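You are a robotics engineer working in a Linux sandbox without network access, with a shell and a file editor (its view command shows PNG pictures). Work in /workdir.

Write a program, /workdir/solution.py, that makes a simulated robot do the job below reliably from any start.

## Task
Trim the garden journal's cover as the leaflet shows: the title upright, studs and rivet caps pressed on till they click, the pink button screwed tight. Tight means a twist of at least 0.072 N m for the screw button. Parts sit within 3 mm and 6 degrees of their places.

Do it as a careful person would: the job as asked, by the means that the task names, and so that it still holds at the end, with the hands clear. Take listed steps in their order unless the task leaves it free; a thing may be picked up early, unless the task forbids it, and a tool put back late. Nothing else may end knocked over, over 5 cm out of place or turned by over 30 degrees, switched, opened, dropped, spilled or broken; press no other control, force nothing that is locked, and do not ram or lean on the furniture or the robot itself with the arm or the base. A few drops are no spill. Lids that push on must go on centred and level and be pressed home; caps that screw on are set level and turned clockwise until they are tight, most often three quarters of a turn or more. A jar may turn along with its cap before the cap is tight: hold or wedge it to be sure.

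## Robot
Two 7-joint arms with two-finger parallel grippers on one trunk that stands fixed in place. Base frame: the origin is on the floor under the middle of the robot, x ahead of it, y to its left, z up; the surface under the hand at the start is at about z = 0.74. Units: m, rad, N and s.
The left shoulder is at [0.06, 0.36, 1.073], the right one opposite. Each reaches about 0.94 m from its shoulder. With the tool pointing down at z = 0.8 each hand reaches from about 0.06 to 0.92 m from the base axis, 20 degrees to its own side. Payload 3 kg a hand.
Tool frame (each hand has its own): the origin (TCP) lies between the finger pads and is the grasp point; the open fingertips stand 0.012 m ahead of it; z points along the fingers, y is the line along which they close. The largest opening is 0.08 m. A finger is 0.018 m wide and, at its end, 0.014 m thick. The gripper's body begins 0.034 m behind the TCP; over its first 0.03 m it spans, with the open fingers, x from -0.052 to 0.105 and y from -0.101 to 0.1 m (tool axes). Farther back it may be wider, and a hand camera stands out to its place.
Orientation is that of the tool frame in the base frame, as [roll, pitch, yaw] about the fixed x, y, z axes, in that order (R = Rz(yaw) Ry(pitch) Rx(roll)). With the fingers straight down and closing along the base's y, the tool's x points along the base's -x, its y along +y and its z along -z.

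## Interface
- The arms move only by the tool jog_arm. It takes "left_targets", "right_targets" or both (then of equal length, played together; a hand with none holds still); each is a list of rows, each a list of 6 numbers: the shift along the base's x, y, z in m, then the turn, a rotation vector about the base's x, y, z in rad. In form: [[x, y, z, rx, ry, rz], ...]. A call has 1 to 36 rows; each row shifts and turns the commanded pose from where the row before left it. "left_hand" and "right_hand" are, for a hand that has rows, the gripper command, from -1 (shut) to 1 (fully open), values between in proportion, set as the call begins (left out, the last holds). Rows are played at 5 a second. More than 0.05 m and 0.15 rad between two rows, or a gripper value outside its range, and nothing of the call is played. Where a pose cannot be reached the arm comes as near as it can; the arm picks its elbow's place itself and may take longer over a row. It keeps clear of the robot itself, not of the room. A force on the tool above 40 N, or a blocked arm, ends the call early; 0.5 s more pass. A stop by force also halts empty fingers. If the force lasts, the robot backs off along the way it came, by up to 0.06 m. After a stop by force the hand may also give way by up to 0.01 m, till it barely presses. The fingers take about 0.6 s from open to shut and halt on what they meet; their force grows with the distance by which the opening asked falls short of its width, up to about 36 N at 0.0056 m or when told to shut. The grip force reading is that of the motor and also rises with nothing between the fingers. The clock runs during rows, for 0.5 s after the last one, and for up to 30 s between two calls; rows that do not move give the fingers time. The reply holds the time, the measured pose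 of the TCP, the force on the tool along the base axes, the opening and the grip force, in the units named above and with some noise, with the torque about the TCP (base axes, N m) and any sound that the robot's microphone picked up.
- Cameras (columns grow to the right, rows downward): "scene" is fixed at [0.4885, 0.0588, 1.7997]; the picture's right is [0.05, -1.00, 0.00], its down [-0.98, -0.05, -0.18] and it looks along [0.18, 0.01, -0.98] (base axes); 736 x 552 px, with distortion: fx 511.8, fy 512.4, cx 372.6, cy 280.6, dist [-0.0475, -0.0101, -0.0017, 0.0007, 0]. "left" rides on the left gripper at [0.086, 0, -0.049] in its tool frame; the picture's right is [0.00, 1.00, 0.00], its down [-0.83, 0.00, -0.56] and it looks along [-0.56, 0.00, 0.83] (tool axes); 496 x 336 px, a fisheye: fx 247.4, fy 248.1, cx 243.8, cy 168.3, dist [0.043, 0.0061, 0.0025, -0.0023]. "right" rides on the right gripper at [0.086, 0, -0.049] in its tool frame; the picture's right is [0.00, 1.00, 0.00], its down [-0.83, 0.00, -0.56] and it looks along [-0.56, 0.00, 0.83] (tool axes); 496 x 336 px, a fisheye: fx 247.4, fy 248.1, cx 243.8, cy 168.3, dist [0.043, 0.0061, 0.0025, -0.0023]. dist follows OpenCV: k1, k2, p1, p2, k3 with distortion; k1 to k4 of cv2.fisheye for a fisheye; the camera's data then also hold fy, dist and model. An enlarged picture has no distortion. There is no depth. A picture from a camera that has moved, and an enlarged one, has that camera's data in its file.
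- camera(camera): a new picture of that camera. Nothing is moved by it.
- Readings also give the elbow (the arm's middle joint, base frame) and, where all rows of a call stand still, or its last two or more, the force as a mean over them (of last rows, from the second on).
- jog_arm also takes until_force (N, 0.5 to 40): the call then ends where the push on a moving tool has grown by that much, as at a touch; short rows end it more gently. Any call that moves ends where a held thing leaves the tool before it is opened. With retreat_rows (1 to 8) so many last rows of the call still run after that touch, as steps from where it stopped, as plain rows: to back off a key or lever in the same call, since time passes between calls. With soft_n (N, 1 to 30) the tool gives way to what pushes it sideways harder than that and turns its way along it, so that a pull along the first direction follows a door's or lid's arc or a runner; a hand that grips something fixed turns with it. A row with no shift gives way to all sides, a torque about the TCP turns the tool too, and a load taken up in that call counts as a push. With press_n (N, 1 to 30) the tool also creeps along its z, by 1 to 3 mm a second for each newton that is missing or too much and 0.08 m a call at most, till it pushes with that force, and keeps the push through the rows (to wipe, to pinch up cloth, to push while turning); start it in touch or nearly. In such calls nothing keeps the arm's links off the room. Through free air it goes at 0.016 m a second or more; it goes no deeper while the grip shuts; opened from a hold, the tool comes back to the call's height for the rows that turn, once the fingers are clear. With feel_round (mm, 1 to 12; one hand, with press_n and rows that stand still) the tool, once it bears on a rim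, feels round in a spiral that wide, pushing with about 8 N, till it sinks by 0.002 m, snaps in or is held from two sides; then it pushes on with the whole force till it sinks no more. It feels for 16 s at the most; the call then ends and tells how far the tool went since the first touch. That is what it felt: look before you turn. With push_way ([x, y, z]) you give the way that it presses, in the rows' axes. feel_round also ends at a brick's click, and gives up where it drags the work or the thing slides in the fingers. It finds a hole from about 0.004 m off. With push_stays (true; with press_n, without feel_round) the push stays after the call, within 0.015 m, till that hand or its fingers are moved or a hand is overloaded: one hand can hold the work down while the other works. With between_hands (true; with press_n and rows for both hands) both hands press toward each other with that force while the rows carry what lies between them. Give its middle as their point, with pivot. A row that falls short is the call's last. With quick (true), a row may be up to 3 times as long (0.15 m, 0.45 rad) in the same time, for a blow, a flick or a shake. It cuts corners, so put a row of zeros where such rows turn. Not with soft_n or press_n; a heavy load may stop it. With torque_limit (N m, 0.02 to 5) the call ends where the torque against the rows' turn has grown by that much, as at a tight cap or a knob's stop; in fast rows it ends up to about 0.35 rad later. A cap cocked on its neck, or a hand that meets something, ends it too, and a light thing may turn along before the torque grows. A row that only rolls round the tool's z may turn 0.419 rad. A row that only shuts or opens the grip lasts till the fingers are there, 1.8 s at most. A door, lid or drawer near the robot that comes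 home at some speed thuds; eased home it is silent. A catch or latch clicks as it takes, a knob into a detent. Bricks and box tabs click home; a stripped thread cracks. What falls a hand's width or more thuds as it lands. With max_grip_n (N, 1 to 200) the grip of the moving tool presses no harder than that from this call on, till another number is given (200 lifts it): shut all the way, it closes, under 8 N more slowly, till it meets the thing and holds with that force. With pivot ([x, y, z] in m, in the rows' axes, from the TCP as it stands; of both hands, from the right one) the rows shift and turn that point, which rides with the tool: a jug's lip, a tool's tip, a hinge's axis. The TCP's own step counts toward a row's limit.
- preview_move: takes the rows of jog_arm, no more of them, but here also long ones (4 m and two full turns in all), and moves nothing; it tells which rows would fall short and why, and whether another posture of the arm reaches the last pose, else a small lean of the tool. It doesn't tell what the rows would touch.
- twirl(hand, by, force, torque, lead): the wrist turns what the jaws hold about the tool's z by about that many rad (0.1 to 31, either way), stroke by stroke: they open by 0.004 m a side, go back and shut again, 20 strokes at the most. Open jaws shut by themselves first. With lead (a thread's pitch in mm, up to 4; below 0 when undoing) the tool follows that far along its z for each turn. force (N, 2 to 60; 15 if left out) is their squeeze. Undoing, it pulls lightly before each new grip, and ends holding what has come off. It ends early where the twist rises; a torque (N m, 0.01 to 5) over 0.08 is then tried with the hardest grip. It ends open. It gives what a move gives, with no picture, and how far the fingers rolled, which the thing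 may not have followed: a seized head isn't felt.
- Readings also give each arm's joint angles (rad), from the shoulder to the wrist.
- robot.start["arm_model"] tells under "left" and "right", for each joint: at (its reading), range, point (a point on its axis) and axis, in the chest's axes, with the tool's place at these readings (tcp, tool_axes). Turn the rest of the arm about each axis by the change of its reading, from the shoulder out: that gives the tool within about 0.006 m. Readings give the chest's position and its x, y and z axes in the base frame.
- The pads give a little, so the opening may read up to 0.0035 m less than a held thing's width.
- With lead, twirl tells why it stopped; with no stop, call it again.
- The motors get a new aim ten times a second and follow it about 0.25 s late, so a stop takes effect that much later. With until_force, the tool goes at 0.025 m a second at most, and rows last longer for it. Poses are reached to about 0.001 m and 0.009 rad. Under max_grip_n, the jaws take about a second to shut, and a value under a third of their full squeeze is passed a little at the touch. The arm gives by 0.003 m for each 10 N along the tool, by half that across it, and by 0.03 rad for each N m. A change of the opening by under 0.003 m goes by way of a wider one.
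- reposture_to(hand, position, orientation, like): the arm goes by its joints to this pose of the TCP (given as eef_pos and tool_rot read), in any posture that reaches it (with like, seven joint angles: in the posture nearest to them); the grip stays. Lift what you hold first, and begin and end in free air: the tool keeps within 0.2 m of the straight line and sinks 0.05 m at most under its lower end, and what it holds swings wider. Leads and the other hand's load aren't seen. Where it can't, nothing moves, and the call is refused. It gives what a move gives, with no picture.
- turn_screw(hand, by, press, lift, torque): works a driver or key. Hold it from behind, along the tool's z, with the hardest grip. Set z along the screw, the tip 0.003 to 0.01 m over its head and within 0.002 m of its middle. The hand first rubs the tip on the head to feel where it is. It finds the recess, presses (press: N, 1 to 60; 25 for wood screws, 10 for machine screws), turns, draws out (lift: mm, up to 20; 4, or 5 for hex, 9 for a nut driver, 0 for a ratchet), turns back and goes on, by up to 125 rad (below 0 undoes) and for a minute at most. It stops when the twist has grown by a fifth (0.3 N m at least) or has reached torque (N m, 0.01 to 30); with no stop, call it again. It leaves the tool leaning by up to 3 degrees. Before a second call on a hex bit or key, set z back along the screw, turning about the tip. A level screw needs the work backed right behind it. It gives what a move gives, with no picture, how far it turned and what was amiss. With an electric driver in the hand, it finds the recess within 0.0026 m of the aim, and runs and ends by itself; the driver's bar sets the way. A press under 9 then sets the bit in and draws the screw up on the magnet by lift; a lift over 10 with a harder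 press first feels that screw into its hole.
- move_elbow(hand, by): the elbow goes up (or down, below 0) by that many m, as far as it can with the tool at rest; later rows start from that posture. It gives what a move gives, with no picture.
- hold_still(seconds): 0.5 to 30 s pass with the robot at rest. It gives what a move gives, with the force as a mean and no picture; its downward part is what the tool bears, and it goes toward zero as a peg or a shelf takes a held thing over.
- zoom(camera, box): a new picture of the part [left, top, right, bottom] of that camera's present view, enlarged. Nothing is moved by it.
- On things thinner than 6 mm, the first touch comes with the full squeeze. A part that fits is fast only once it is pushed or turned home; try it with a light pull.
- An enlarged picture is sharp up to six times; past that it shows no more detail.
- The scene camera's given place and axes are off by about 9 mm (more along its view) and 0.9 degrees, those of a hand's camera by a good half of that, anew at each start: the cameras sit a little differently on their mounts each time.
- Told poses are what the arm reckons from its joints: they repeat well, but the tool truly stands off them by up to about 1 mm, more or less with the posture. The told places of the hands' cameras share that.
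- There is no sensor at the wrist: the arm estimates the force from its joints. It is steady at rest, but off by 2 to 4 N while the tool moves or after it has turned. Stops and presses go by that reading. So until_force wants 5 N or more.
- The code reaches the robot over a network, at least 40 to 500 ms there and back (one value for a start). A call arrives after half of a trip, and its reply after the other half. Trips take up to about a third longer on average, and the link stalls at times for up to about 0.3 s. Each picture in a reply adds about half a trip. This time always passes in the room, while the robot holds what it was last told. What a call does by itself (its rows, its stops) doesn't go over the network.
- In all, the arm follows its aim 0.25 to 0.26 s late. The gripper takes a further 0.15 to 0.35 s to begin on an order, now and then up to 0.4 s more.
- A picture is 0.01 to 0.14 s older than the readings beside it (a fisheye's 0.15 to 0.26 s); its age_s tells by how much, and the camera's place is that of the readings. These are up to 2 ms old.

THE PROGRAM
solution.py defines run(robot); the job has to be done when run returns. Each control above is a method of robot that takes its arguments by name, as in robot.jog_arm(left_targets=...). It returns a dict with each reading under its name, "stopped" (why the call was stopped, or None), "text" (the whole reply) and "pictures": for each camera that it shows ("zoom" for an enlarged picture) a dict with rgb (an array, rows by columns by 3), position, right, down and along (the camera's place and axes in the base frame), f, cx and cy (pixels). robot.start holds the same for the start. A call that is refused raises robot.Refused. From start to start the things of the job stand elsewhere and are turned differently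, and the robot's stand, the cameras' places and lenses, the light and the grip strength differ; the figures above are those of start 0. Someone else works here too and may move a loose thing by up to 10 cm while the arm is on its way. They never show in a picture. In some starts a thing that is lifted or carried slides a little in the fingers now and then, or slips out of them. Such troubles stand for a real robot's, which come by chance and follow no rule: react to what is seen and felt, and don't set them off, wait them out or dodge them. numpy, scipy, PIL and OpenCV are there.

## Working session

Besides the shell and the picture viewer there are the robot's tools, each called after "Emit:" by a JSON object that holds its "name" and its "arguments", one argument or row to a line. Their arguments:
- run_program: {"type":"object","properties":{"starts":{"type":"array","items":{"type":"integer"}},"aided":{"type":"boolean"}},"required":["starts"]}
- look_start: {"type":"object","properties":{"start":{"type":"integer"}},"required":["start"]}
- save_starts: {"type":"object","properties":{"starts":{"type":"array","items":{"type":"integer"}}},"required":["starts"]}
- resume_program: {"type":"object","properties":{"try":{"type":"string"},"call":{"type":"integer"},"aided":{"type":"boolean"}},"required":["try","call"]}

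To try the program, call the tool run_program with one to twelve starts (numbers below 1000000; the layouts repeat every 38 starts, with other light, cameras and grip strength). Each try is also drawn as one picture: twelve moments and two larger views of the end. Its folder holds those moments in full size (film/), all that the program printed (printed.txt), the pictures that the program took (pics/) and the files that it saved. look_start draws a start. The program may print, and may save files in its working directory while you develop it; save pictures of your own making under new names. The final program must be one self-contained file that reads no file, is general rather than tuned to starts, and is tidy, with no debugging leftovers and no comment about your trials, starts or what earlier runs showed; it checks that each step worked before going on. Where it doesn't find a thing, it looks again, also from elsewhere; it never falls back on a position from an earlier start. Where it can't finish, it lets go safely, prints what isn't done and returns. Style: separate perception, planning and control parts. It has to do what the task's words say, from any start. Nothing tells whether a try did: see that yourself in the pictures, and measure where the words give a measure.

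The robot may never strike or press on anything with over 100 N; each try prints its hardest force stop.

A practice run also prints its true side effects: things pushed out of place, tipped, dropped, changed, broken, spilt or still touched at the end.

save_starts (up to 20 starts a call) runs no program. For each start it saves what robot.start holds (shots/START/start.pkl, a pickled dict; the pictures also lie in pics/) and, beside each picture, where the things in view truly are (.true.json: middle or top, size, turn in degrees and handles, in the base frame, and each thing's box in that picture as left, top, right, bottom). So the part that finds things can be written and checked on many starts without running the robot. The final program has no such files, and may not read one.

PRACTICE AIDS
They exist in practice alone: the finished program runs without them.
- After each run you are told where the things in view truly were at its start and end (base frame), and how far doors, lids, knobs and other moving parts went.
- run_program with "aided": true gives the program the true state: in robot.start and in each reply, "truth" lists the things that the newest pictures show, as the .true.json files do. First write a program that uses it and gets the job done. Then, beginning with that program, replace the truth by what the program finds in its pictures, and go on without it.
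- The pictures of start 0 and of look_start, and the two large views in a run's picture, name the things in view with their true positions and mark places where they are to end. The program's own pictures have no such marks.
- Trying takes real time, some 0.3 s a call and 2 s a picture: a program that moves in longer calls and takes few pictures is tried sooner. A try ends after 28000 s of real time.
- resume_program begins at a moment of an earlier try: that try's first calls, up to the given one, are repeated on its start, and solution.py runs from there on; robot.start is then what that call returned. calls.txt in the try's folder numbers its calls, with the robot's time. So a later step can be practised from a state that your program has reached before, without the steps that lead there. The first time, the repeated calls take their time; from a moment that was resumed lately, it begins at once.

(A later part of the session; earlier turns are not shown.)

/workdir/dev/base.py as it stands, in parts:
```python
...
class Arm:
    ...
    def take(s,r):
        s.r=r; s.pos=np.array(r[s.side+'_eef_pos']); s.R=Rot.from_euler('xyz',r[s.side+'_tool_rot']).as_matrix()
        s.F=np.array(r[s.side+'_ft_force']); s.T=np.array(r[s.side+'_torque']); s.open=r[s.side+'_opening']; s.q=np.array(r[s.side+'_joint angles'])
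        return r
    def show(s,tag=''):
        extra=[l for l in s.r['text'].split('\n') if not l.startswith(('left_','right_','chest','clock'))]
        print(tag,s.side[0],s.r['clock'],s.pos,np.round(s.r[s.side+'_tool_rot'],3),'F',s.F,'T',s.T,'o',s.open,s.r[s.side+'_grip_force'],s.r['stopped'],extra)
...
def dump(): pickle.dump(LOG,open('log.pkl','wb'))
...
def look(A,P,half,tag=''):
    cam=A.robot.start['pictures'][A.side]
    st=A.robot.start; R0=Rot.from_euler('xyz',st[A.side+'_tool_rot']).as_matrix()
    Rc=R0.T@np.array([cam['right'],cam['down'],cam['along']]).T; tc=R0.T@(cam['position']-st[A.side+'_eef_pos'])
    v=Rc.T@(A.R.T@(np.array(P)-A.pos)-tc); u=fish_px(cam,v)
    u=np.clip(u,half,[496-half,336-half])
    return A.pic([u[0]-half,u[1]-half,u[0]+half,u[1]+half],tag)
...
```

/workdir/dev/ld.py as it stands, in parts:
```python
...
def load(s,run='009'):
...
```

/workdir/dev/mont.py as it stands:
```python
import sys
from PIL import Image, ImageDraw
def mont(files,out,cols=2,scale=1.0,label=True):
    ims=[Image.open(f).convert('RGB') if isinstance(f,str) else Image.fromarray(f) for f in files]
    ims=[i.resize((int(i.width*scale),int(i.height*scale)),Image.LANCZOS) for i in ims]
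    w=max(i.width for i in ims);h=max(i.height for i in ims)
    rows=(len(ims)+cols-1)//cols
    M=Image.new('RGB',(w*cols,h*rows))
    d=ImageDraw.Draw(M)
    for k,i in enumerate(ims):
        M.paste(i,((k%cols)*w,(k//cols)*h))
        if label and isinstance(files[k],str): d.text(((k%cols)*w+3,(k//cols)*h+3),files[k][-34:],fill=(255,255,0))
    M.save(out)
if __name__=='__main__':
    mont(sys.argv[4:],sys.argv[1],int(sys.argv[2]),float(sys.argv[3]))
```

Emit:
{"name": "run_program", "arguments": {
  "starts": [14],
  "aided": true
}}

```text
start 14: the program ran to its end; ended at 385 s after 190 calls; force stops 0; side effects: none; picture: runs/010_start14/film.png
truly, at the start (base frame, m): title card middle [0.76, 0.363, 0.758], turned -87.0 degrees; label frame middle [0.695, 0.36, 0.759], turned -87.0 degrees; lace rosette middle [0.621, 0.392, 0.759], turned -87.0 degrees; copper bezel middle [0.625, 0.309, 0.76], turned -87.0 degrees; key charm middle [0.693, -0.019, 0.759], turned -67.0 degrees; corner stud middle [0.481, 0.143, 0.746], turned -163.0 degrees; corner stud middle [0.508, 0.04, 0.746], turned -130.0 degrees; corner stud middle [0.606, -0.032, 0.746], turned 86.0 degrees; corner stud middle [0.634, -0.179, 0.746], turned -28.0 degrees; rivet cap middle [0.55, 0.057, 0.745], turned 83.0 degrees; rivet cap middle [0.587, -0.267, 0.745], turned 28.0 degrees; rivet cap middle [0.738, -0.128, 0.745], turned 16.0 degrees; screw button middle [0.571, -0.084, 0.748], turned -139.0 degrees; peg board middle [0.687, 0.36, 0.751], turned -87.0 degrees; charm rest middle [0.693, -0.019, 0.751], turned -67.0 degrees; garden journal middle [0.69, 0.15, 0.774], turned -90.0 degrees
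truly, at the end (base frame, m): title card middle [0.739, 0.146, 0.783], turned -90.0 degrees; label frame middle [0.738, 0.146, 0.787], turned -91.0 degrees; lace rosette middle [0.68, 0.147, 0.784], turned 2.0 degrees; copper bezel middle [0.679, 0.146, 0.789], turned 2.0 degrees; key charm middle [0.626, 0.144, 0.784], turned -90.0 degrees; corner stud middle [0.774, 0.2, 0.788], turned -164.0 degrees; corner stud middle [0.606, 0.2, 0.788], turned -129.0 degrees; corner stud middle [0.605, 0.092, 0.788], turned 85.0 degrees; corner stud middle [0.634, -0.179, 0.746], turned -28.0 degrees; rivet cap middle [0.739, 0.181, 0.795], turned 79.0 degrees; rivet cap middle [0.587, -0.267, 0.745], turned 28.0 degrees; rivet cap middle [0.738, -0.128, 0.745], turned 16.0 degrees; screw button middle [0.679, 0.146, 0.802], turned 89.0 degrees; garden journal middle [0.69, 0.15, 0.774], turned -90.0 degrees; charm rest middle [0.693, -0.019, 0.751], turned -67.0 degrees; peg board middle [0.686, 0.36, 0.751], turned -88.0 degrees
 F [ 0.4 -2.6  0.4] T [ 0.22 -0.05 -0.11] o 0.0197 42.2 None ["left joints allow a turn about the tool's z of: [4.538, -2.443]"]
   truth [([0.606, 0.2, 0.796], -130.0, 0, [0.789, 0.802])]
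press l 351.6 [0.6056 0.1994 0.7956] [ 3.138  0.005 -3.141] F [-10.2   3.5  25.2] T [ 0.15  0.07 -0.08] o 0.0197 42.6 None ["left joints allow a turn about the tool's z of: [4.538, -2.443]", 'heard: snap']
   truth [([0.606, 0.2, 0.788], -129.0, 0, [0.782, 0.794])]
open l 354.9 [0.6057 0.1995 0.7956] [3.14  0.007 3.141] F [-1.7 -0.6  0. ] T [ 0.06 -0.14 -0.15] o 0.0289 0.0 None ["left joints allow a turn about the tool's z of: [4.538, -2.443]"]
   truth [([0.606, 0.2, 0.788], -129.0, 0, [0.782, 0.794])]
down stud l 362.7 [ 0.6063 -0.0317  0.755 ] [3.142e+00 3.000e-03 3.140e+00] F [-0.6 -0.6 -0.9] T [ 0.01  0.05 -0.09] o 0.0367 0.0 None ["left joints allow a turn about the tool's z of: [4.887, -1.92]"]
grip l 364.7 [ 0.606  -0.0318  0.7548] [3.142e+00 2.000e-03 3.140e+00] F [-2.4 -1.7 -1.2] T [ 0.18 -0.05 -0.08] o 0.0197 41.7 None ["left joints allow a turn about the tool's z of: [4.887, -1.92]"]
   truth [([0.606, -0.032, 0.746], 86.0, 0, [0.74, 0.753])]
lift l 366.8 [ 0.6055 -0.0324  0.7697] [ 3.142e+00  3.000e-03 -3.141e+00] F [ 0.7 -1.6 -0.9] T [0.08 0.23 0.13] o 0.0197 41.9 None ["left joints allow a turn about the tool's z of: [4.887, -1.92]"]
   truth [([0.606, -0.031, 0.842], 86.0, 0, [0.836, 0.848])]
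over l 372.8 [0.6077 0.0924 0.8032] [ 3.14   0.    -3.142] F [-0.1 -2.1  0.4] T [ 0.11  0.09 -0.02] o 0.0197 41.6 None ["left joints allow a turn about the tool's z of: [4.712, -2.269]"]
   truth [([0.608, 0.093, 0.795], 86.0, 0, [0.789, 0.801])]
feel l 377.9 [0.6051 0.0921 0.7965] [3.141e+00 3.000e-03 3.141e+00] F [-0.2 -2.8  0.3] T [ 0.35 -0.13  0.06] o 0.0197 42.2 stopped in row 12 (left hand): it sank and bears again, or is held from two sides; the commanded pose is now the measured one ["left joints allow a turn about the tool's z of: [4.712, -2.269]", 'the left tool went since the first touch: [-0.003, -0.0002, -0.0049]', 'heard: snap', 'stopped in row 12 (left hand): it sank and bears again, or is held from two sides; the commanded pose is now the measured one']
   truth [([0.605, 0.092, 0.788], 85.0, 0, [0.782, 0.795])]
open l 380.2 [0.6051 0.0921 0.7965] [3.141 0.005 3.141] F [-0.2 -1.4 -1.3] T [ 0.25 -0.14 -0.14] o 0.0286 0.0 None ["left joints allow a turn about the tool's z of: [4.712, -2.269]"]
   truth [([0.605, 0.092, 0.788], 85.0, 0, [0.782, 0.794])]
```

```bash
cd /workdir && sed -e 's/\["left joints allow[^]]*\]",\? \?//' -e 's/\] \[[^]]*\] F/] F/' runs/010_start14/printed.txt | cut -c1-420 | head -120
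```

```text
down card l 15.0 [0.7601 0.3628 0.7645] F [-1.4  1.2  1.9] T [-0.05  0.09 -0.17] o 0.0439 0.2 None ]
grip l 17.1 [0.7601 0.3629 0.7647] F [-2.1 -0.1  1.3] T [ 0.09 -0.06 -0.16] o 0.0269 41.9 None ]
   truth [([0.76, 0.363, 0.759], -87.0, 1, [0.757, 0.76])]
lift l 19.2 [0.76   0.363  0.7798] F [-2.9  1.1  2.6] T [-0.08 -0.15 -0.13] o 0.0269 42.0 None ]
   truth [([0.76, 0.363, 0.844], -87.0, 1, [0.842, 0.846])]
over l 25.3 [0.7391 0.1461 0.8057] F [-1.5  0.8  1.3] T [-0.11  0.08 -0.01] o 0.0269 41.7 None ]
   truth [([0.739, 0.146, 0.8], -90.0, 1, [0.798, 0.801])]
seat l 27.8 [0.7393 0.1462 0.795 ] F [-0.1 -0.4  1.1] T [ 0.09 -0.13 -0.04] o 0.0269 42.3 None ]
   truth [([0.739, 0.146, 0.789], -90.0, 1, [0.787, 0.791])]
open l 30.0 [0.7394 0.1462 0.7951] F [-0.1 -0.7  1.3] T [ 0.21 -0.18 -0.04] o 0.036 0.1 None ]
   truth [([0.739, 0.146, 0.783], -90.0, 0, [0.782, 0.785])]
down frame l 37.8 [0.6949 0.3599 0.7641] F [-0.3  0.7  0.6] T [ 0.01 -0.11 -0.02] o 0.0479 0.2 None ]
grip l 40.0 [0.6949 0.36   0.7642] F [0.7 0.7 0.7] T [0.18 0.12 0.05] o 0.0309 41.6 None ]
   truth [([0.695, 0.36, 0.759], -87.0, 0, [0.757, 0.761])]
lift l 42.1 [0.6952 0.3599 0.7796] F [ 1.6 -1.   0.8] T [ 0.32  0.04 -0.24] o 0.0309 41.9 None ]
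   truth [([0.695, 0.361, 0.845], -87.0, 0, [0.843, 0.847])]
over l 48.5 [0.739  0.1456 0.8055] F [-0.7  0.9  0.7] T [-0.13 -0.33 -0.05] o 0.0309 42.2 None ]
   truth [([0.739, 0.146, 0.8], -91.0, 0, [0.798, 0.802])]
seat l 50.9 [0.7393 0.1457 0.7951] F [ 1.4 -0.7  1.1] T [0.06 0.27 0.  ] o 0.0309 41.7 None ]
   truth [([0.739, 0.146, 0.79], -90.0, 0, [0.788, 0.792])]
open l 53.3 [0.7394 0.1456 0.7952] F [ 0.9 -0.1  0.3] T [-0.03  0.22  0.11] o 0.0401 0.0 None ]
   truth [([0.739, 0.146, 0.787], -91.0, 0, [0.785, 0.789])]
down key l 60.6 [0.6828 0.0049 0.7671] F [ 0.7  0.1 -1.2] T [ 0.06  0.2  -0.07] o 0.0371 0.1 None ]
grip l 62.5 [0.6829 0.0049 0.7673] F [ 0.2  0.  -1.1] T [ 0.02  0.11 -0.13] o 0.0201 42.5 None ]
   truth [([0.693, -0.019, 0.76], -67.0, 1, [0.757, 0.762])]
lift l 64.6 [0.6831 0.0046 0.7829] F [ 0.5 -2.2 -1.7] T [0.22 0.09 0.02] o 0.0201 41.9 None ]
   truth [([0.694, -0.019, 0.842], -67.0, 1, [0.839, 0.844])]
over l 70.6 [0.6267 0.1693 0.8053] F [ 0.3 -0.7 -1.2] T [0.06 0.17 0.14] o 0.0201 41.6 None ]
   truth [([0.627, 0.143, 0.798], -90.0, 1, [0.795, 0.8])]
seat l 73.1 [0.6265 0.17   0.7947] F [1.6 0.7 2. ] T [ 0.14  0.   -0.21] o 0.0201 42.0 None ]
   truth [([0.626, 0.144, 0.787], -90.0, 1, [0.784, 0.79])]
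open l 75.4 [0.6265 0.17   0.7946] F [2.5 2.  1.8] T [-0.02  0.1  -0.06] o 0.0289 0.0 None ]
   truth [([0.626, 0.144, 0.784], -90.0, 0, [0.782, 0.787])]
down cap l 84.1 [0.55   0.0573 0.7534] F [ 4.  -0.2  0.9] T [0.23 0.21 0.05] o 0.0279 0.1 None ]
grip l 86.1 [0.55   0.0574 0.7535] F [ 4.8 -0.1  0.5] T [ 0.21  0.25 -0.01] o 0.0116 41.5 None ]
   truth [([0.55, 0.058, 0.745], 83.0, 0, [0.74, 0.751])]
lift l 88.2 [0.5501 0.0576 0.7693] F [ 3.4 -1.5  0.9] T [0.28 0.14 0.01] o 0.0116 42.5 None ]
   truth [([0.55, 0.057, 0.842], 83.0, 0, [0.837, 0.847])]
over l 94.5 [0.739  0.1804 0.8123] F [ 3.5 -1.4 -0.4] T [0.35 0.06 0.1 ] o 0.0116 42.1 None ]
   truth [([0.739, 0.181, 0.804], 82.0, 0, [0.799, 0.809])]
touch l 97.2 [0.7389 0.1805 0.8042] F [-1.   0.5  0.1] T [-0.06  0.04 -0.03] o 0.0116 41.7 stopped in row 7 (left hand): the force on the tool changed by as much as was asked; the commanded pose now lies on the row's line, as far along as the tool got "stopped in row 7 (left hand): the force on the tool changed by as much as was asked; the commanded pose now lies on the row's line, as far along as the tool got"]
   truth [([0.739, 0.181, 0.796], 82.0, 0, [0.79, 0.801])]
press 8 l 99.6 [0.7391 0.1806 0.8039] F [-3.7  1.7  6. ] T [-0.16 -0.14 -0.2 ] o 0.0116 42.0 None ]
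press 14 l 101.6 [0.739  0.1807 0.8029] F [-7.1  2.  11.9] T [-0.11 -0.06 -0.09] o 0.0116 41.7 None 'heard: snap']
press 20 l 103.7 [0.7394 0.1806 0.8027] F [-10.5   3.9  19.2] T [-0.34  0.08 -0.03] o 0.0116 42.1 None ]
press 28 l 105.7 [0.7401 0.1805 0.8018] F [-11.8   5.3  28.3] T [-0.35  0.03 -0.14] o 0.0112 42.0 None ]
   truth [([0.74, 0.181, 0.795], 80.0, 0, [0.789, 0.8])]
pull l 107.4 [0.7399 0.1807 0.8018] F [0.9 2.7 1.6] T [-0.13  0.07 -0.05] o 0.0112 41.8 stopped in row 2 (left hand): the force on the tool changed by as much as was asked; the commanded pose now lies on the row's line, as far along as the tool got "stopped in row 2 (left hand): the force on the tool changed by as much as was asked; the commanded pose now lies on the row's line, as far along as the tool got"]
open l 109.3 [0.7384 0.1807 0.8019] F [0.2 0.8 1.6] T [0.23 0.3  0.06] o 0.0201 0.1 None ]
   truth [([0.739, 0.181, 0.795], 80.0, 0, [0.789, 0.8])]
down rosette l 118.0 [0.621  0.3919 0.7661] F [-1.8  2.2  1.2] T [-0.23 -0.25 -0.35] o 0.07 0.1 None ]
grip l 120.0 [0.621  0.3918 0.7662] F [-0.8  2.1  1.3] T [-0.06 -0.12 -0.33] o 0.053 42.6 None ]
   truth [([0.621, 0.392, 0.759], -87.0, 1, [0.757, 0.762])]
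lift l 122.1 [0.6215 0.3922 0.7812] F [-2.6  3.1  1.3] T [-0.36 -0.05 -0.26] o 0.053 41.8 None ]
   truth [([0.621, 0.392, 0.843], -87.0, 1, [0.841, 0.845])]
over l 129.3 [0.6798 0.1459 0.8115] F [-0.7  1.7 -0.9] T [-0.05 -0.09  0.02] o 0.053 42.3 None ]
   truth [([0.68, 0.146, 0.805], 3.0, 1, [0.802, 0.808])]
seat l 132.3 [0.68   0.1457 0.7949] F [ 0.3 -1.8  1.7] T [ 0.18  0.01 -0.03] o 0.053 42.4 None ]
open l 134.2 [0.6801 0.1457 0.795 ] F [ 0.6 -2.2  0.8] T [0.23 0.05 0.02] o 0.0619 0.1 None ]
   truth [([0.68, 0.146, 0.784], 3.0, 0, [0.782, 0.786])]
down bezel l 143.0 [0.6239 0.3087 0.7685] F [ 0.2 -0.6  2.1] T [-0.14  0.17 -0.12] o 0.05 0.1 None ]
grip l 145.0 [0.6238 0.3088 0.7687] F [-1.2 -0.3  2.4] T [-0.13  0.04  0.03] o 0.0326 41.5 None ]
   truth [([0.624, 0.309, 0.76], -87.0, 1, [0.757, 0.763])]
lift l 147.1 [0.6239 0.3099 0.7835] F [-3.2  0.7  1.3] T [-0.17 -0.28 -0.19] o 0.0326 42.0 None ]
   truth [([0.626, 0.308, 0.841], -87.0, 1, [0.838, 0.845])]
over l 154.3 [0.6796 0.1464 0.8137] F [ 0.  -0.9  1.1] T [0.14 0.1  0.03] o 0.0326 42.0 None ]
   truth [([0.68, 0.147, 0.805], 3.0, 2, [0.801, 0.808])]
seat l 157.0 [0.6797 0.1462 0.7995] F [-0.1  0.4  0. ] T [-0.17 -0.11 -0.01] o 0.0326 42.1 None ]
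open l 158.6 [0.6796 0.1461 0.7985] F [ 0.4 -0.4  0.5] T [0.08 0.07 0.08] o 0.0418 0.1 None ]
   truth [([0.68, 0.146, 0.789], 2.0, 0, [0.786, 0.792])]
down button l 166.6 [ 0.5707 -0.0846  0.7542] F [-0.9 -0.4 -0.4] T [-0.01  0.21 -0.06] o 0.0398 0.1 None ]
grip l 168.8 [ 0.5708 -0.0842  0.7542] F [ 0.9 -0.7  0.1] T [-0.02  0.28  0.25] o 0.0231 41.8 None ]
   truth [([0.571, -0.084, 0.748], -139.0, 0, [0.74, 0.756])]
lift l 170.9 [ 0.5708 -0.0848  0.7701] F [ 0.8  0.1 -3.4] T [-0.04  0.25 -0.07] o 0.0231 42.0 None ]
   truth [([0.571, -0.084, 0.843], -139.0, 0, [0.835, 0.851])]
over l 177.1 [0.6797 0.1453 0.8168] F [ 0.7  1.2 -0.4] T [-0.18  0.07  0.1 ] o 0.0231 41.7 None ]
   truth [([0.68, 0.145, 0.811], -140.0, 0, [0.803, 0.819])]
touch l 179.7 [0.6794 0.1457 0.81  ] F [-0.9 -1.   0.6] T [ 0.18 -0.1   0.  ] o 0.0231 42.2 stopped in row 6 (left hand): the force on the tool changed by as much as was asked; the commanded pose now lies on the row's line, as far along as the tool got "stopped in row 6 (left hand): the force on the tool changed by as much as was asked; the commanded pose now lies on the row's line, as far along as the tool got"]
   truth [([0.68, 0.146, 0.804], -140.0, 0, [0.796, 0.812])]
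twirl l 210.4 [0.6793 0.1452 0.8096] F [-3.4 -1.6  0.1] T [ 0.07 -0.18 -0.27] o 0.0364 0.0 None ['fingers rolled: 6.999', 'strokes: 5']
   truth [([0.679, 0.145, 0.803], 177.0, 0, [0.795, 0.811])]
twirl l 251.1 [0.6793 0.1455 0.8093] F [-2.4  0.4 -0.1] T [-0.08 -0.15 -0.13] o 0.0374 0.0 None ['fingers rolled: 6.999', 'strokes: 4']
   truth [([0.679, 0.146, 0.803], 132.0, 0, [0.795, 0.811])]
twirl l 283.0 [0.6789 0.1452 0.8089] F [-3.  -0.1 -0.3] T [-0.14 -0.19 -0.18] o 0.0371 0.0 None ['fingers rolled: 6.999', 'strokes: 4']
   truth [([0.679, 0.146, 0.802], 89.0, 0, [0.794, 0.81])]
open l 285.3 [0.6789 0.1452 0.8089] F [-3.  -1.1 -0.4] T [ 0.03 -0.17 -0.11] o 0.0323 0.0 None ]
   truth [([0.679, 0.146, 0.802], 89.0, 0, [0.794, 0.81])]
down stud l 294.9 [0.4811 0.1432 0.7538] F [-0.5 -0.6  0.4] T [-0.07  0.12 -0.06] o 0.0371 0.0 None ]
grip l 297.0 [0.4811 0.1431 0.7539] F [0.5 0.3 1. ] T [-0.16  0.2  -0.01] o 0.0194 41.9 None ]
   truth [([0.481, 0.143, 0.746], -164.0, 0, [0.74, 0.753])]
lift l 299.1 [0.4813 0.1435 0.7689] F [-0.4  0.2 -0.9] T [-0.18  0.09  0.01] o 0.0194 42.0 None ]
   truth [([0.481, 0.143, 0.843], -164.0, 0, [0.836, 0.849])]
over l 305.9 [0.7741 0.1994 0.8032] F [-0.4 -2.2  0.2] T [0.08 0.02 0.04] o 0.0194 42.1 None ]
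   truth [([0.774, 0.2, 0.796], -163.0, 0, [0.79, 0.802])]
step l 307.8 [0.7742 0.1995 0.8026] F [-0.9 -2.1 -0.5] T [ 0.08 -0.13 -0.12] o 0.0194 41.8 None ]
step l 309.2 [0.7742 0.1996 0.8014] F [-1.  -1.  -0.7] T [ 0.04 -0.15 -0.13] o 0.0194 42.6 None ]
step l 310.6 [0.7741 0.1994 0.8002] F [-1.3 -0.9  0.4] T [ 0.13 -0.01 -0.16] o 0.0194 42.0 None ]
step l 312.0 [0.774  0.1994 0.7993] F [-0.6 -1.3  0. ] T [-0.03 -0.14  0.02] o 0.0194 41.9 None ]
step l 313.4 [0.7742 0.1994 0.7983] F [-0.9 -0.4  0.3] T [ 0.02 -0.12  0.03] o 0.0194 42.2 None ]
step l 314.9 [0.774  0.1995 0.7973] F [ 0.3 -2.4 -0.2] T [ 0.31  0.18 -0.09] o 0.0194 41.8 None ]
step l 316.3 [0.774  0.1995 0.7969] F [-2.6 -2.8  2.6] T [ 0.27 -0.36 -0.12] o 0.0194 42.1 None ]
step l 317.7 [0.774  0.1995 0.7968] F [-1.8 -3.2  3.8] T [ 0.31 -0.22 -0.21] o 0.0194 42.0 None ]
step l 319.1 [0.7738 0.1995 0.7961] F [-2.4 -1.9  2.7] T [ 0.29 -0.05 -0.15] o 0.0194 42.6 None 'heard: snap']
step l 320.5 [0.7739 0.1994 0.7961] F [-4.7 -0.9  3.6] T [ 0.14  0.03 -0.22] o 0.0194 41.6 None ]
step l 321.9 [0.7739 0.1994 0.7961] F [-2.8 -1.4  4.8] T [-0.05 -0.02 -0.26] o 0.0194 42.7 None ]
step l 323.3 [0.774  0.1994 0.7961] F [-3.  -0.9  6.8] T [-0.09  0.2  -0.24] o 0.0194 41.5 None ]
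step l 324.8 [0.774  0.1994 0.7961] F [-3.8  0.   7.7] T [-0.15  0.15 -0.12] o 0.0194 42.4 None ]
step l 326.2 [0.7741 0.1994 0.7961] F [-4.8 -0.5 10.1] T [-0.1   0.11  0.02] o 0.0194 42.2 None ]
   truth [([0.774, 0.199, 0.788], -163.0, 0, [0.782, 0.794])]
open l 329.4 [0.7741 0.1993 0.7961] F [-1.5 -2.2  0. ] T [ 0.06 -0.08  0.05] o 0.0286 0.0 None ]
   truth [([0.774, 0.199, 0.788], -163.0, 0, [0.782, 0.794])]
down stud l 337.4 [0.5079 0.0403 0.7539] F [-0.3 -1.6  0.3] T [0.14 0.07 0.04] o 0.0374 0.1 None ]
grip l 339.5 [0.5078 0.0403 0.7538] F [ 0.  -2.6 -1.2] T [ 0.13  0.22 -0.08] o 0.0197 42.0 None ]
   truth [([0.508, 0.04, 0.746], -130.0, 0, [0.74, 0.752])]
lift l 341.6 [0.5078 0.0406 0.7692] F [ 0.5 -1.  -0.9] T [0.17 0.01 0.09] o 0.0197 41.9 None ]
   truth [([0.509, 0.04, 0.842], -130.0, 0, [0.835, 0.848])]
over l 347.8 [0.6058 0.1994 0.8034] F [ 0.4 -2.6  0.4] T [ 0.22 -0.05 -0.11] o 0.0197 42.2 None ]
   truth [([0.606, 0.2, 0.796], -130.0, 0, [0.789, 0.802])]
press l 351.6 [0.6056 0.1994 0.7956] F [-10.2   3.5  25.2] T [ 0.15  0.07 -0.08] o 0.0197 42.6 None 'heard: snap']
   truth [([0.606, 0.2, 0.788], -129.0, 0, [0.782, 0.794])]
```

View /workdir/runs/010_start14/film.png

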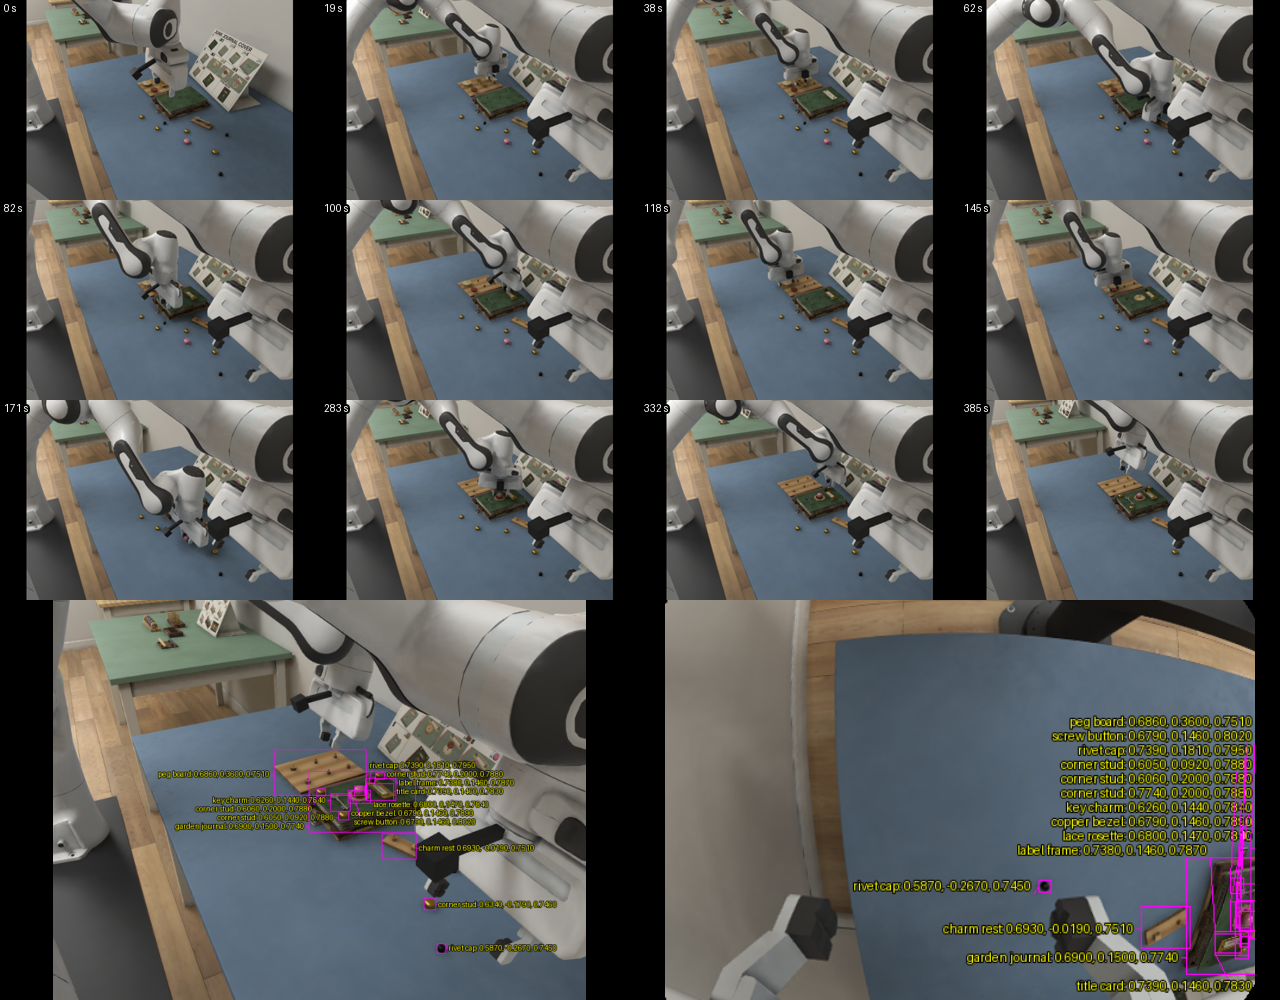

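```bash
cd /workdir && grep -n -B2 -A1 twirl runs/010_start14/calls.txt | cut -c1-200; cat > dev/e8.py <<'E'
def run(robot):
    A=Arm(robot,'left'); A.show('start')
    def tr(name):
        r=look(A,A.pos+A.R@[0,0,0.01],60,name)
        print('   truth',[(t['centre'],t['yaw'],t['tilt'],t['foot_top_z']) for t in r['truth'] if name in t['name']])
    for k in range(6):
        A.take(robot.twirl(hand='left',by=7,lead=0.7,torque=0.08)); A.show('twirl'); tr('button')
        if A.r['stopped']: break
    print(A.r.keys())
    for t in (0.08,0.1,0.12,0.15,0.2,0.3,0.5):
        A.take(robot.twirl(hand='left',by=3,lead=0.7,torque=t)); A.show(f'twirl {t}'); tr('button')
    dump()
E
cat dev/base.py dev/e8.py > solution.py
```

```text
117-117 179.7 s jog_arm
118-118 180.0 s zoom
119:119 210.4 s twirl
120-120 210.7 s zoom
121:121 251.1 s twirl
122-122 251.4 s zoom
123:123 283.0 s twirl
124-124 283.4 s zoom
```

Emit:
{"name": "resume_program", "arguments": {
  "try": "010_start14",
  "call": 123,
  "aided": true
}}

```text
start 14: the program crashed; ended at 314 s after 1 calls; force stops 0; side effects: none; picture: runs/011_start14/film.png
truly, at the start (base frame, m): title card middle [0.76, 0.363, 0.758], turned -87.0 degrees; label frame middle [0.695, 0.36, 0.759], turned -87.0 degrees; lace rosette middle [0.621, 0.392, 0.759], turned -87.0 degrees; copper bezel middle [0.625, 0.309, 0.76], turned -87.0 degrees; key charm middle [0.693, -0.019, 0.759], turned -67.0 degrees; corner stud middle [0.481, 0.143, 0.746], turned -163.0 degrees; corner stud middle [0.508, 0.04, 0.746], turned -130.0 degrees; corner stud middle [0.606, -0.032, 0.746], turned 86.0 degrees; corner stud middle [0.634, -0.179, 0.746], turned -28.0 degrees; rivet cap middle [0.55, 0.057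, 0.745], turned 83.0 degrees; rivet cap middle [0.587, -0.267, 0.745], turned 28.0 degrees; rivet cap middle [0.738, -0.128, 0.745], turned 16.0 degrees; screw button middle [0.571, -0.084, 0.748], turned -139.0 degrees; peg board middle [0.687, 0.36, 0.751], turned -87.0 degrees; charm rest middle [0.693, -0.019, 0.751], turned -67.0 degrees; garden journal middle [0.69, 0.15, 0.774], turned -90.0 degrees
truly, at the end (base frame, m): title card middle [0.738, 0.146, 0.783], turned -90.0 degrees; label frame middle [0.738, 0.145, 0.787], turned -91.0 degrees; lace rosette middle [0.679, 0.146, 0.784], turned 3.0 degrees; copper bezel middle [0.679, 0.146, 0.789], turned 3.0 degrees; key charm middle [0.626, 0.143, 0.784], turned -90.0 degrees; corner stud middle [0.481, 0.143, 0.746], turned -163.0 degrees; corner stud middle [0.508, 0.04, 0.746], turned -130.0 degrees; corner stud middle [0.606, -0.032, 0.746], turned 86.0 degrees; corner stud middle [0.634, -0.179, 0.746], turned -28.0 degrees; rivet cap middle [0.738, 0.18, 0.795], turned 80.0 degrees; rivet cap middle [0.587, -0.267, 0.745], turned 28.0 degrees; rivet cap middle [0.738, -0.128, 0.745], turned 16.0 degrees; screw button middle [0.679, 0.145, 0.801], turned 46.0 degrees; garden journal middle [0.689, 0.149, 0.774], turned -90.0 degrees; charm rest middle [0.693, -0.019, 0.751], turned -67.0 degrees; peg board middle [0.686, 0.36, 0.751], turned -88.0 degrees
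start l 283.0 [0.6789 0.145  0.809 ] [-3.135  0.015  0.979] F [-3.  -0.1 -0.3] T [-0.14 -0.19 -0.18] o 0.0371 0.0 None ['fingers rolled: 6.999', 'strokes: 4']
twirl l 313.9 [0.6795 0.1453 0.8088] [3.141 0.021 0.251] F [-4.3  1.8  1.2] T [-0.33 -0.28 -0.21] o 0.036 0.1 None ['fingers rolled: 6.999', 'strokes: 4']
Traceback (most recent call last):
  File "solution.py", line 51, in run
    A.take(robot.twirl(hand='left',by=7,lead=0.7,torque=0.08)); A.show('twirl'); tr('button')
                                                                                 ~~^^^^^^^^^^
  File "solution.py", line 48, in tr
    r=look(A,A.pos+A.R@[0,0,0.01],60,name)
  File "solution.py", line 36, in look
    cam=A.robot.start['pictures'][A.side]
        ~~~~~~~~~~~~~~~~~~~~~~~~~^^^^^^^^
KeyError: 'left'
```

```bash
cd /workdir && sed -i 's/r=look(A,A.pos+A.R@\[0,0,0.01\],60,name)/r=A.pic([184,196,304,316],name)/' dev/e8.py && cat dev/base.py dev/e8.py > solution.py
```

```text
(no output)
```

Emit:
{"name": "resume_program", "arguments": {
  "try": "010_start14",
  "call": 123,
  "aided": true
}}

```text
start 14: the program ran to its end; ended at 500 s after 20 calls; force stops 0; side effects: none; picture: runs/012_start14/film.png
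truly, at the start (base frame, m): title card middle [0.76, 0.363, 0.758], turned -87.0 degrees; label frame middle [0.695, 0.36, 0.759], turned -87.0 degrees; lace rosette middle [0.621, 0.392, 0.759], turned -87.0 degrees; copper bezel middle [0.625, 0.309, 0.76], turned -87.0 degrees; key charm middle [0.693, -0.019, 0.759], turned -67.0 degrees; corner stud middle [0.481, 0.143, 0.746], turned -163.0 degrees; corner stud middle [0.508, 0.04, 0.746], turned -130.0 degrees; corner stud middle [0.606, -0.032, 0.746], turned 86.0 degrees; corner stud middle [0.634, -0.179, 0.746], turned -28.0 degrees; rivet cap middle [0.55, 0.057, 0.745], turned 83.0 degrees; rivet cap middle [0.587, -0.267, 0.745], turned 28.0 degrees; rivet cap middle [0.738, -0.128, 0.745], turned 16.0 degrees; screw button middle [0.571, -0.084, 0.748], turned -139.0 degrees; peg board middle [0.687, 0.36, 0.751], turned -87.0 degrees; charm rest middle [0.693, -0.019, 0.751], turned -67.0 degrees; garden journal middle [0.69, 0.15, 0.774], turned -90.0 degrees
truly, at the end (base frame, m): title card middle [0.738, 0.146, 0.783], turned -90.0 degrees; label frame middle [0.738, 0.146, 0.787], turned -90.0 degrees; lace rosette middle [0.68, 0.146, 0.784], turned 3.0 degrees; copper bezel middle [0.68, 0.146, 0.789], turned 2.0 degrees; key charm middle [0.626, 0.143, 0.784], turned -90.0 degrees; corner stud middle [0.481, 0.143, 0.746], turned -163.0 degrees; corner stud middle [0.508, 0.04, 0.746], turned -130.0 degrees; corner stud middle [0.606, -0.032, 0.746], turned 86.0 degrees; corner stud middle [0.634, -0.179, 0.746], turned -28.0 degrees; rivet cap middle [0.738, 0.18, 0.795], turned 80.0 degrees; rivet cap middle [0.587, -0.267, 0.745], turned 28.0 degrees; rivet cap middle [0.738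, -0.128, 0.745], turned 16.0 degrees; screw button middle [0.679, 0.145, 0.8], turned -161.0 degrees; garden journal middle [0.689, 0.149, 0.774], turned -90.0 degrees; charm rest middle [0.693, -0.019, 0.751], turned -67.0 degrees; peg board middle [0.686, 0.36, 0.751], turned -88.0 degrees
0.679, 0.145, 0.8], -149.0, 0, [0.792, 0.808])]
dict_keys(['stopped', 'text', 'clock', 'left_eef_pos', 'left_tool_rot', 'left_ft_force', 'left_mean force', 'left_torque', 'left_opening', 'left_grip_force', 'left_joint angles', 'left_elbow', 'right_eef_pos', 'right_tool_rot', 'right_ft_force', 'right_mean force', 'right_torque', 'right_opening', 'right_grip_force', 'right_joint angles', 'right_elbow', 'chest position', 'chest axes', 'fingers rolled', 'strokes', 'truth', 'pictures'])
twirl 0.08 l 383.8 [0.6786 0.1444 0.8093] [-3.124  0.007  1.066] F [-5.1 -1.6 -0.6] T [ 0.2  -0.49 -0.34] o 0.036 0.0 the twist at the wrist rose to the torque asked for ['fingers rolled: 0.017', 'strokes: 2', 'stopped: the twist at the wrist rose to the torque asked for']
   truth [([0.679, 0.145, 0.8], -151.0, 0, [0.792, 0.808])]
twirl 0.1 l 397.5 [0.6784 0.1442 0.8093] [-3.126  0.005  1.03 ] F [-3.4 -0.4 -0.1] T [-0.04 -0.25 -0.24] o 0.036 0.0 the twist at the wrist rose to the torque asked for ['fingers rolled: 0.052', 'strokes: 2', 'stopped: the twist at the wrist rose to the torque asked for']
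   truth [([0.679, 0.145, 0.8], -152.0, 0, [0.792, 0.808])]
twirl 0.12 l 411.3 [0.6783 0.1442 0.8094] [-3.128  0.005  0.967] F [-3.4 -1.3 -0.4] T [-0.16 -0.23 -0.24] o 0.036 0.0 the twist at the wrist rose to the torque asked for ['fingers rolled: 0.035', 'strokes: 2', 'stopped: the twist at the wrist rose to the torque asked for']
   truth [([0.679, 0.145, 0.8], -153.0, 0, [0.792, 0.808])]
twirl 0.15 l 425.5 [0.6785 0.1445 0.8094] [-3.128  0.011  0.58 ] F [-4.   0.3  0.1] T [-0.17 -0.28 -0.29] o 0.0364 0.0 the twist at the wrist rose to the torque asked for ['fingers rolled: 0.314', 'strokes: 2', 'stopped: the twist at the wrist rose to the torque asked for']
   truth [([0.68, 0.145, 0.8], -154.0, 0, [0.792, 0.808])]
twirl 0.2 l 447.0 [0.6799 0.1453 0.8101] [ 3.141  0.016 -0.325] F [-4.9  0.1  0.4] T [-0.15 -0.33 -0.18] o 0.0364 0.1 None ['fingers rolled: 3.002', 'strokes: 3']
   truth [([0.68, 0.145, 0.8], -158.0, 0, [0.792, 0.808])]
twirl 0.3 l 473.9 [0.6798 0.1456 0.8107] [ 3.14   0.012 -0.19 ] F [-4.1  0.4 -0.7] T [-0.39 -0.29 -0.27] o 0.0371 0.0 None ['fingers rolled: 3.002', 'strokes: 3']
   truth [([0.68, 0.146, 0.8], -160.0, 0, [0.792, 0.808])]
twirl 0.5 l 499.7 [0.6798 0.1452 0.8109] [-3.138e+00  3.000e-03 -5.100e-02] F [-4.3 -0.5  0.6] T [ 0.02 -0.37 -0.2 ] o 0.036 0.1 None ['fingers rolled: 3.002', 'strokes: 3']
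   truth [([0.679, 0.145, 0.8], -161.0, 0, [0.792, 0.808])]
```

```bash
cd /workdir && head -9 runs/012_start14/printed.txt | cut -c1-400; python3 - <<'E'
import pickle,sys
sys.path.insert(0,'dev')
from mont import mont
L=pickle.load(open('runs/010_start14/log.pkl','rb'))
print([(i,l['tag']) for i,l in enumerate(L)])
mont([l['pic']['rgb'] for l in L[2:]][:48],'v/m.png',8,0.45)
E
```

```text
start l 283.0 [0.6789 0.145  0.809 ] [-3.135  0.015  0.979] F [-3.  -0.1 -0.3] T [-0.14 -0.19 -0.18] o 0.0371 0.0 None ['fingers rolled: 6.999', 'strokes: 4']
twirl l 313.9 [0.6795 0.1453 0.8088] [3.141 0.021 0.251] F [-4.3  1.8  1.2] T [-0.33 -0.28 -0.21] o 0.036 0.1 None ['fingers rolled: 6.999', 'strokes: 4']
   truth [([0.679, 0.145, 0.801], 46.0, 0, [0.793, 0.809])]
twirl l 344.6 [0.6793 0.145  0.8088] [ 3.136  0.012 -0.485] F [-4.5  0.1  0.1] T [-0.17 -0.28 -0.26] o 0.036 0.0 None ['fingers rolled: 6.999', 'strokes: 3']
   truth [([0.681, 0.147, 0.8], 5.0, 0, [0.792, 0.808])]
twirl l 370.2 [0.6788 0.1445 0.8092] [-3.123  0.007  1.075] F [-3.4 -1.3  0.2] T [-0.19 -0.28 -0.22] o 0.036 0.0 the twist at the wrist rose to the torque asked for ['fingers rolled: 2.374', 'strokes: 3', 'stopped: the twist at the wrist rose to the torque asked for']
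   truth [([0.679, 0.145, 0.8], -149.0, 0, [0.792, 0.808])]
dict_keys(['stopped', 'text', 'clock', 'left_eef_pos', 'left_tool_rot', 'left_ft_force', 'left_mean force', 'left_torque', 'left_opening', 'left_grip_force', 'left_joint angles', 'left_elbow', 'right_eef_pos', 'right_tool_rot', 'right_ft_force', 'right_mean force', 'right_torque', 'right_opening', 'right_grip_force', 'right_joint angles', 'right_elbow', 'chest position', 'chest axes', 'fingers rol
twirl 0.08 l 383.8 [0.6786 0.1444 0.8093] [-3.124  0.007  1.066] F [-5.1 -1.6 -0.6] T [ 0.2  -0.49 -0.34] o 0.036 0.0 the twist at the wrist rose to the torque asked for ['fingers rolled: 0.017', 'strokes: 2', 'stopped: the twist at the wrist rose to the torque asked for']
[(0, 'S'), (1, 'S'), (2, 'card'), (3, 'card'), (4, 'card'), (5, 'card'), (6, 'card'), (7, 'frame'), (8, 'frame'), (9, 'frame'), (10, 'frame'), (11, 'frame'), (12, 'key'), (13, 'key'), (14, 'key'), (15, 'key'), (16, 'key'), (17, 'cap'), (18, 'cap'), (19, 'cap'), (20, 'cap'), (21, 'cap'), (22, 'cap'), (23, 'rosette'), (24, 'rosette'), (25, 'rosette'), (26, 'rosette'), (27, 'bezel'), (28, 'bezel'), (29, 'bezel'), (30, 'bezel'), (31, 'button'), (32, 'button'), (33, 'button'), (34, 'button'), (35, 'button'), (36, 'button'), (37, 'button'), (38, 'button'), (39, 'stud'), (40, 'stud'), (41, 'stud'), (42, 'stud'), (43, 'stud'), (44, 'stud'), (45, 'stud'), (46, 'stud'), (47, 'stud'), (48, 'stud'), (49, 'stud'), (50, 'stud'), (51, 'stud'), (52, 'stud'), (53, 'stud'), (54, 'S')]
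```

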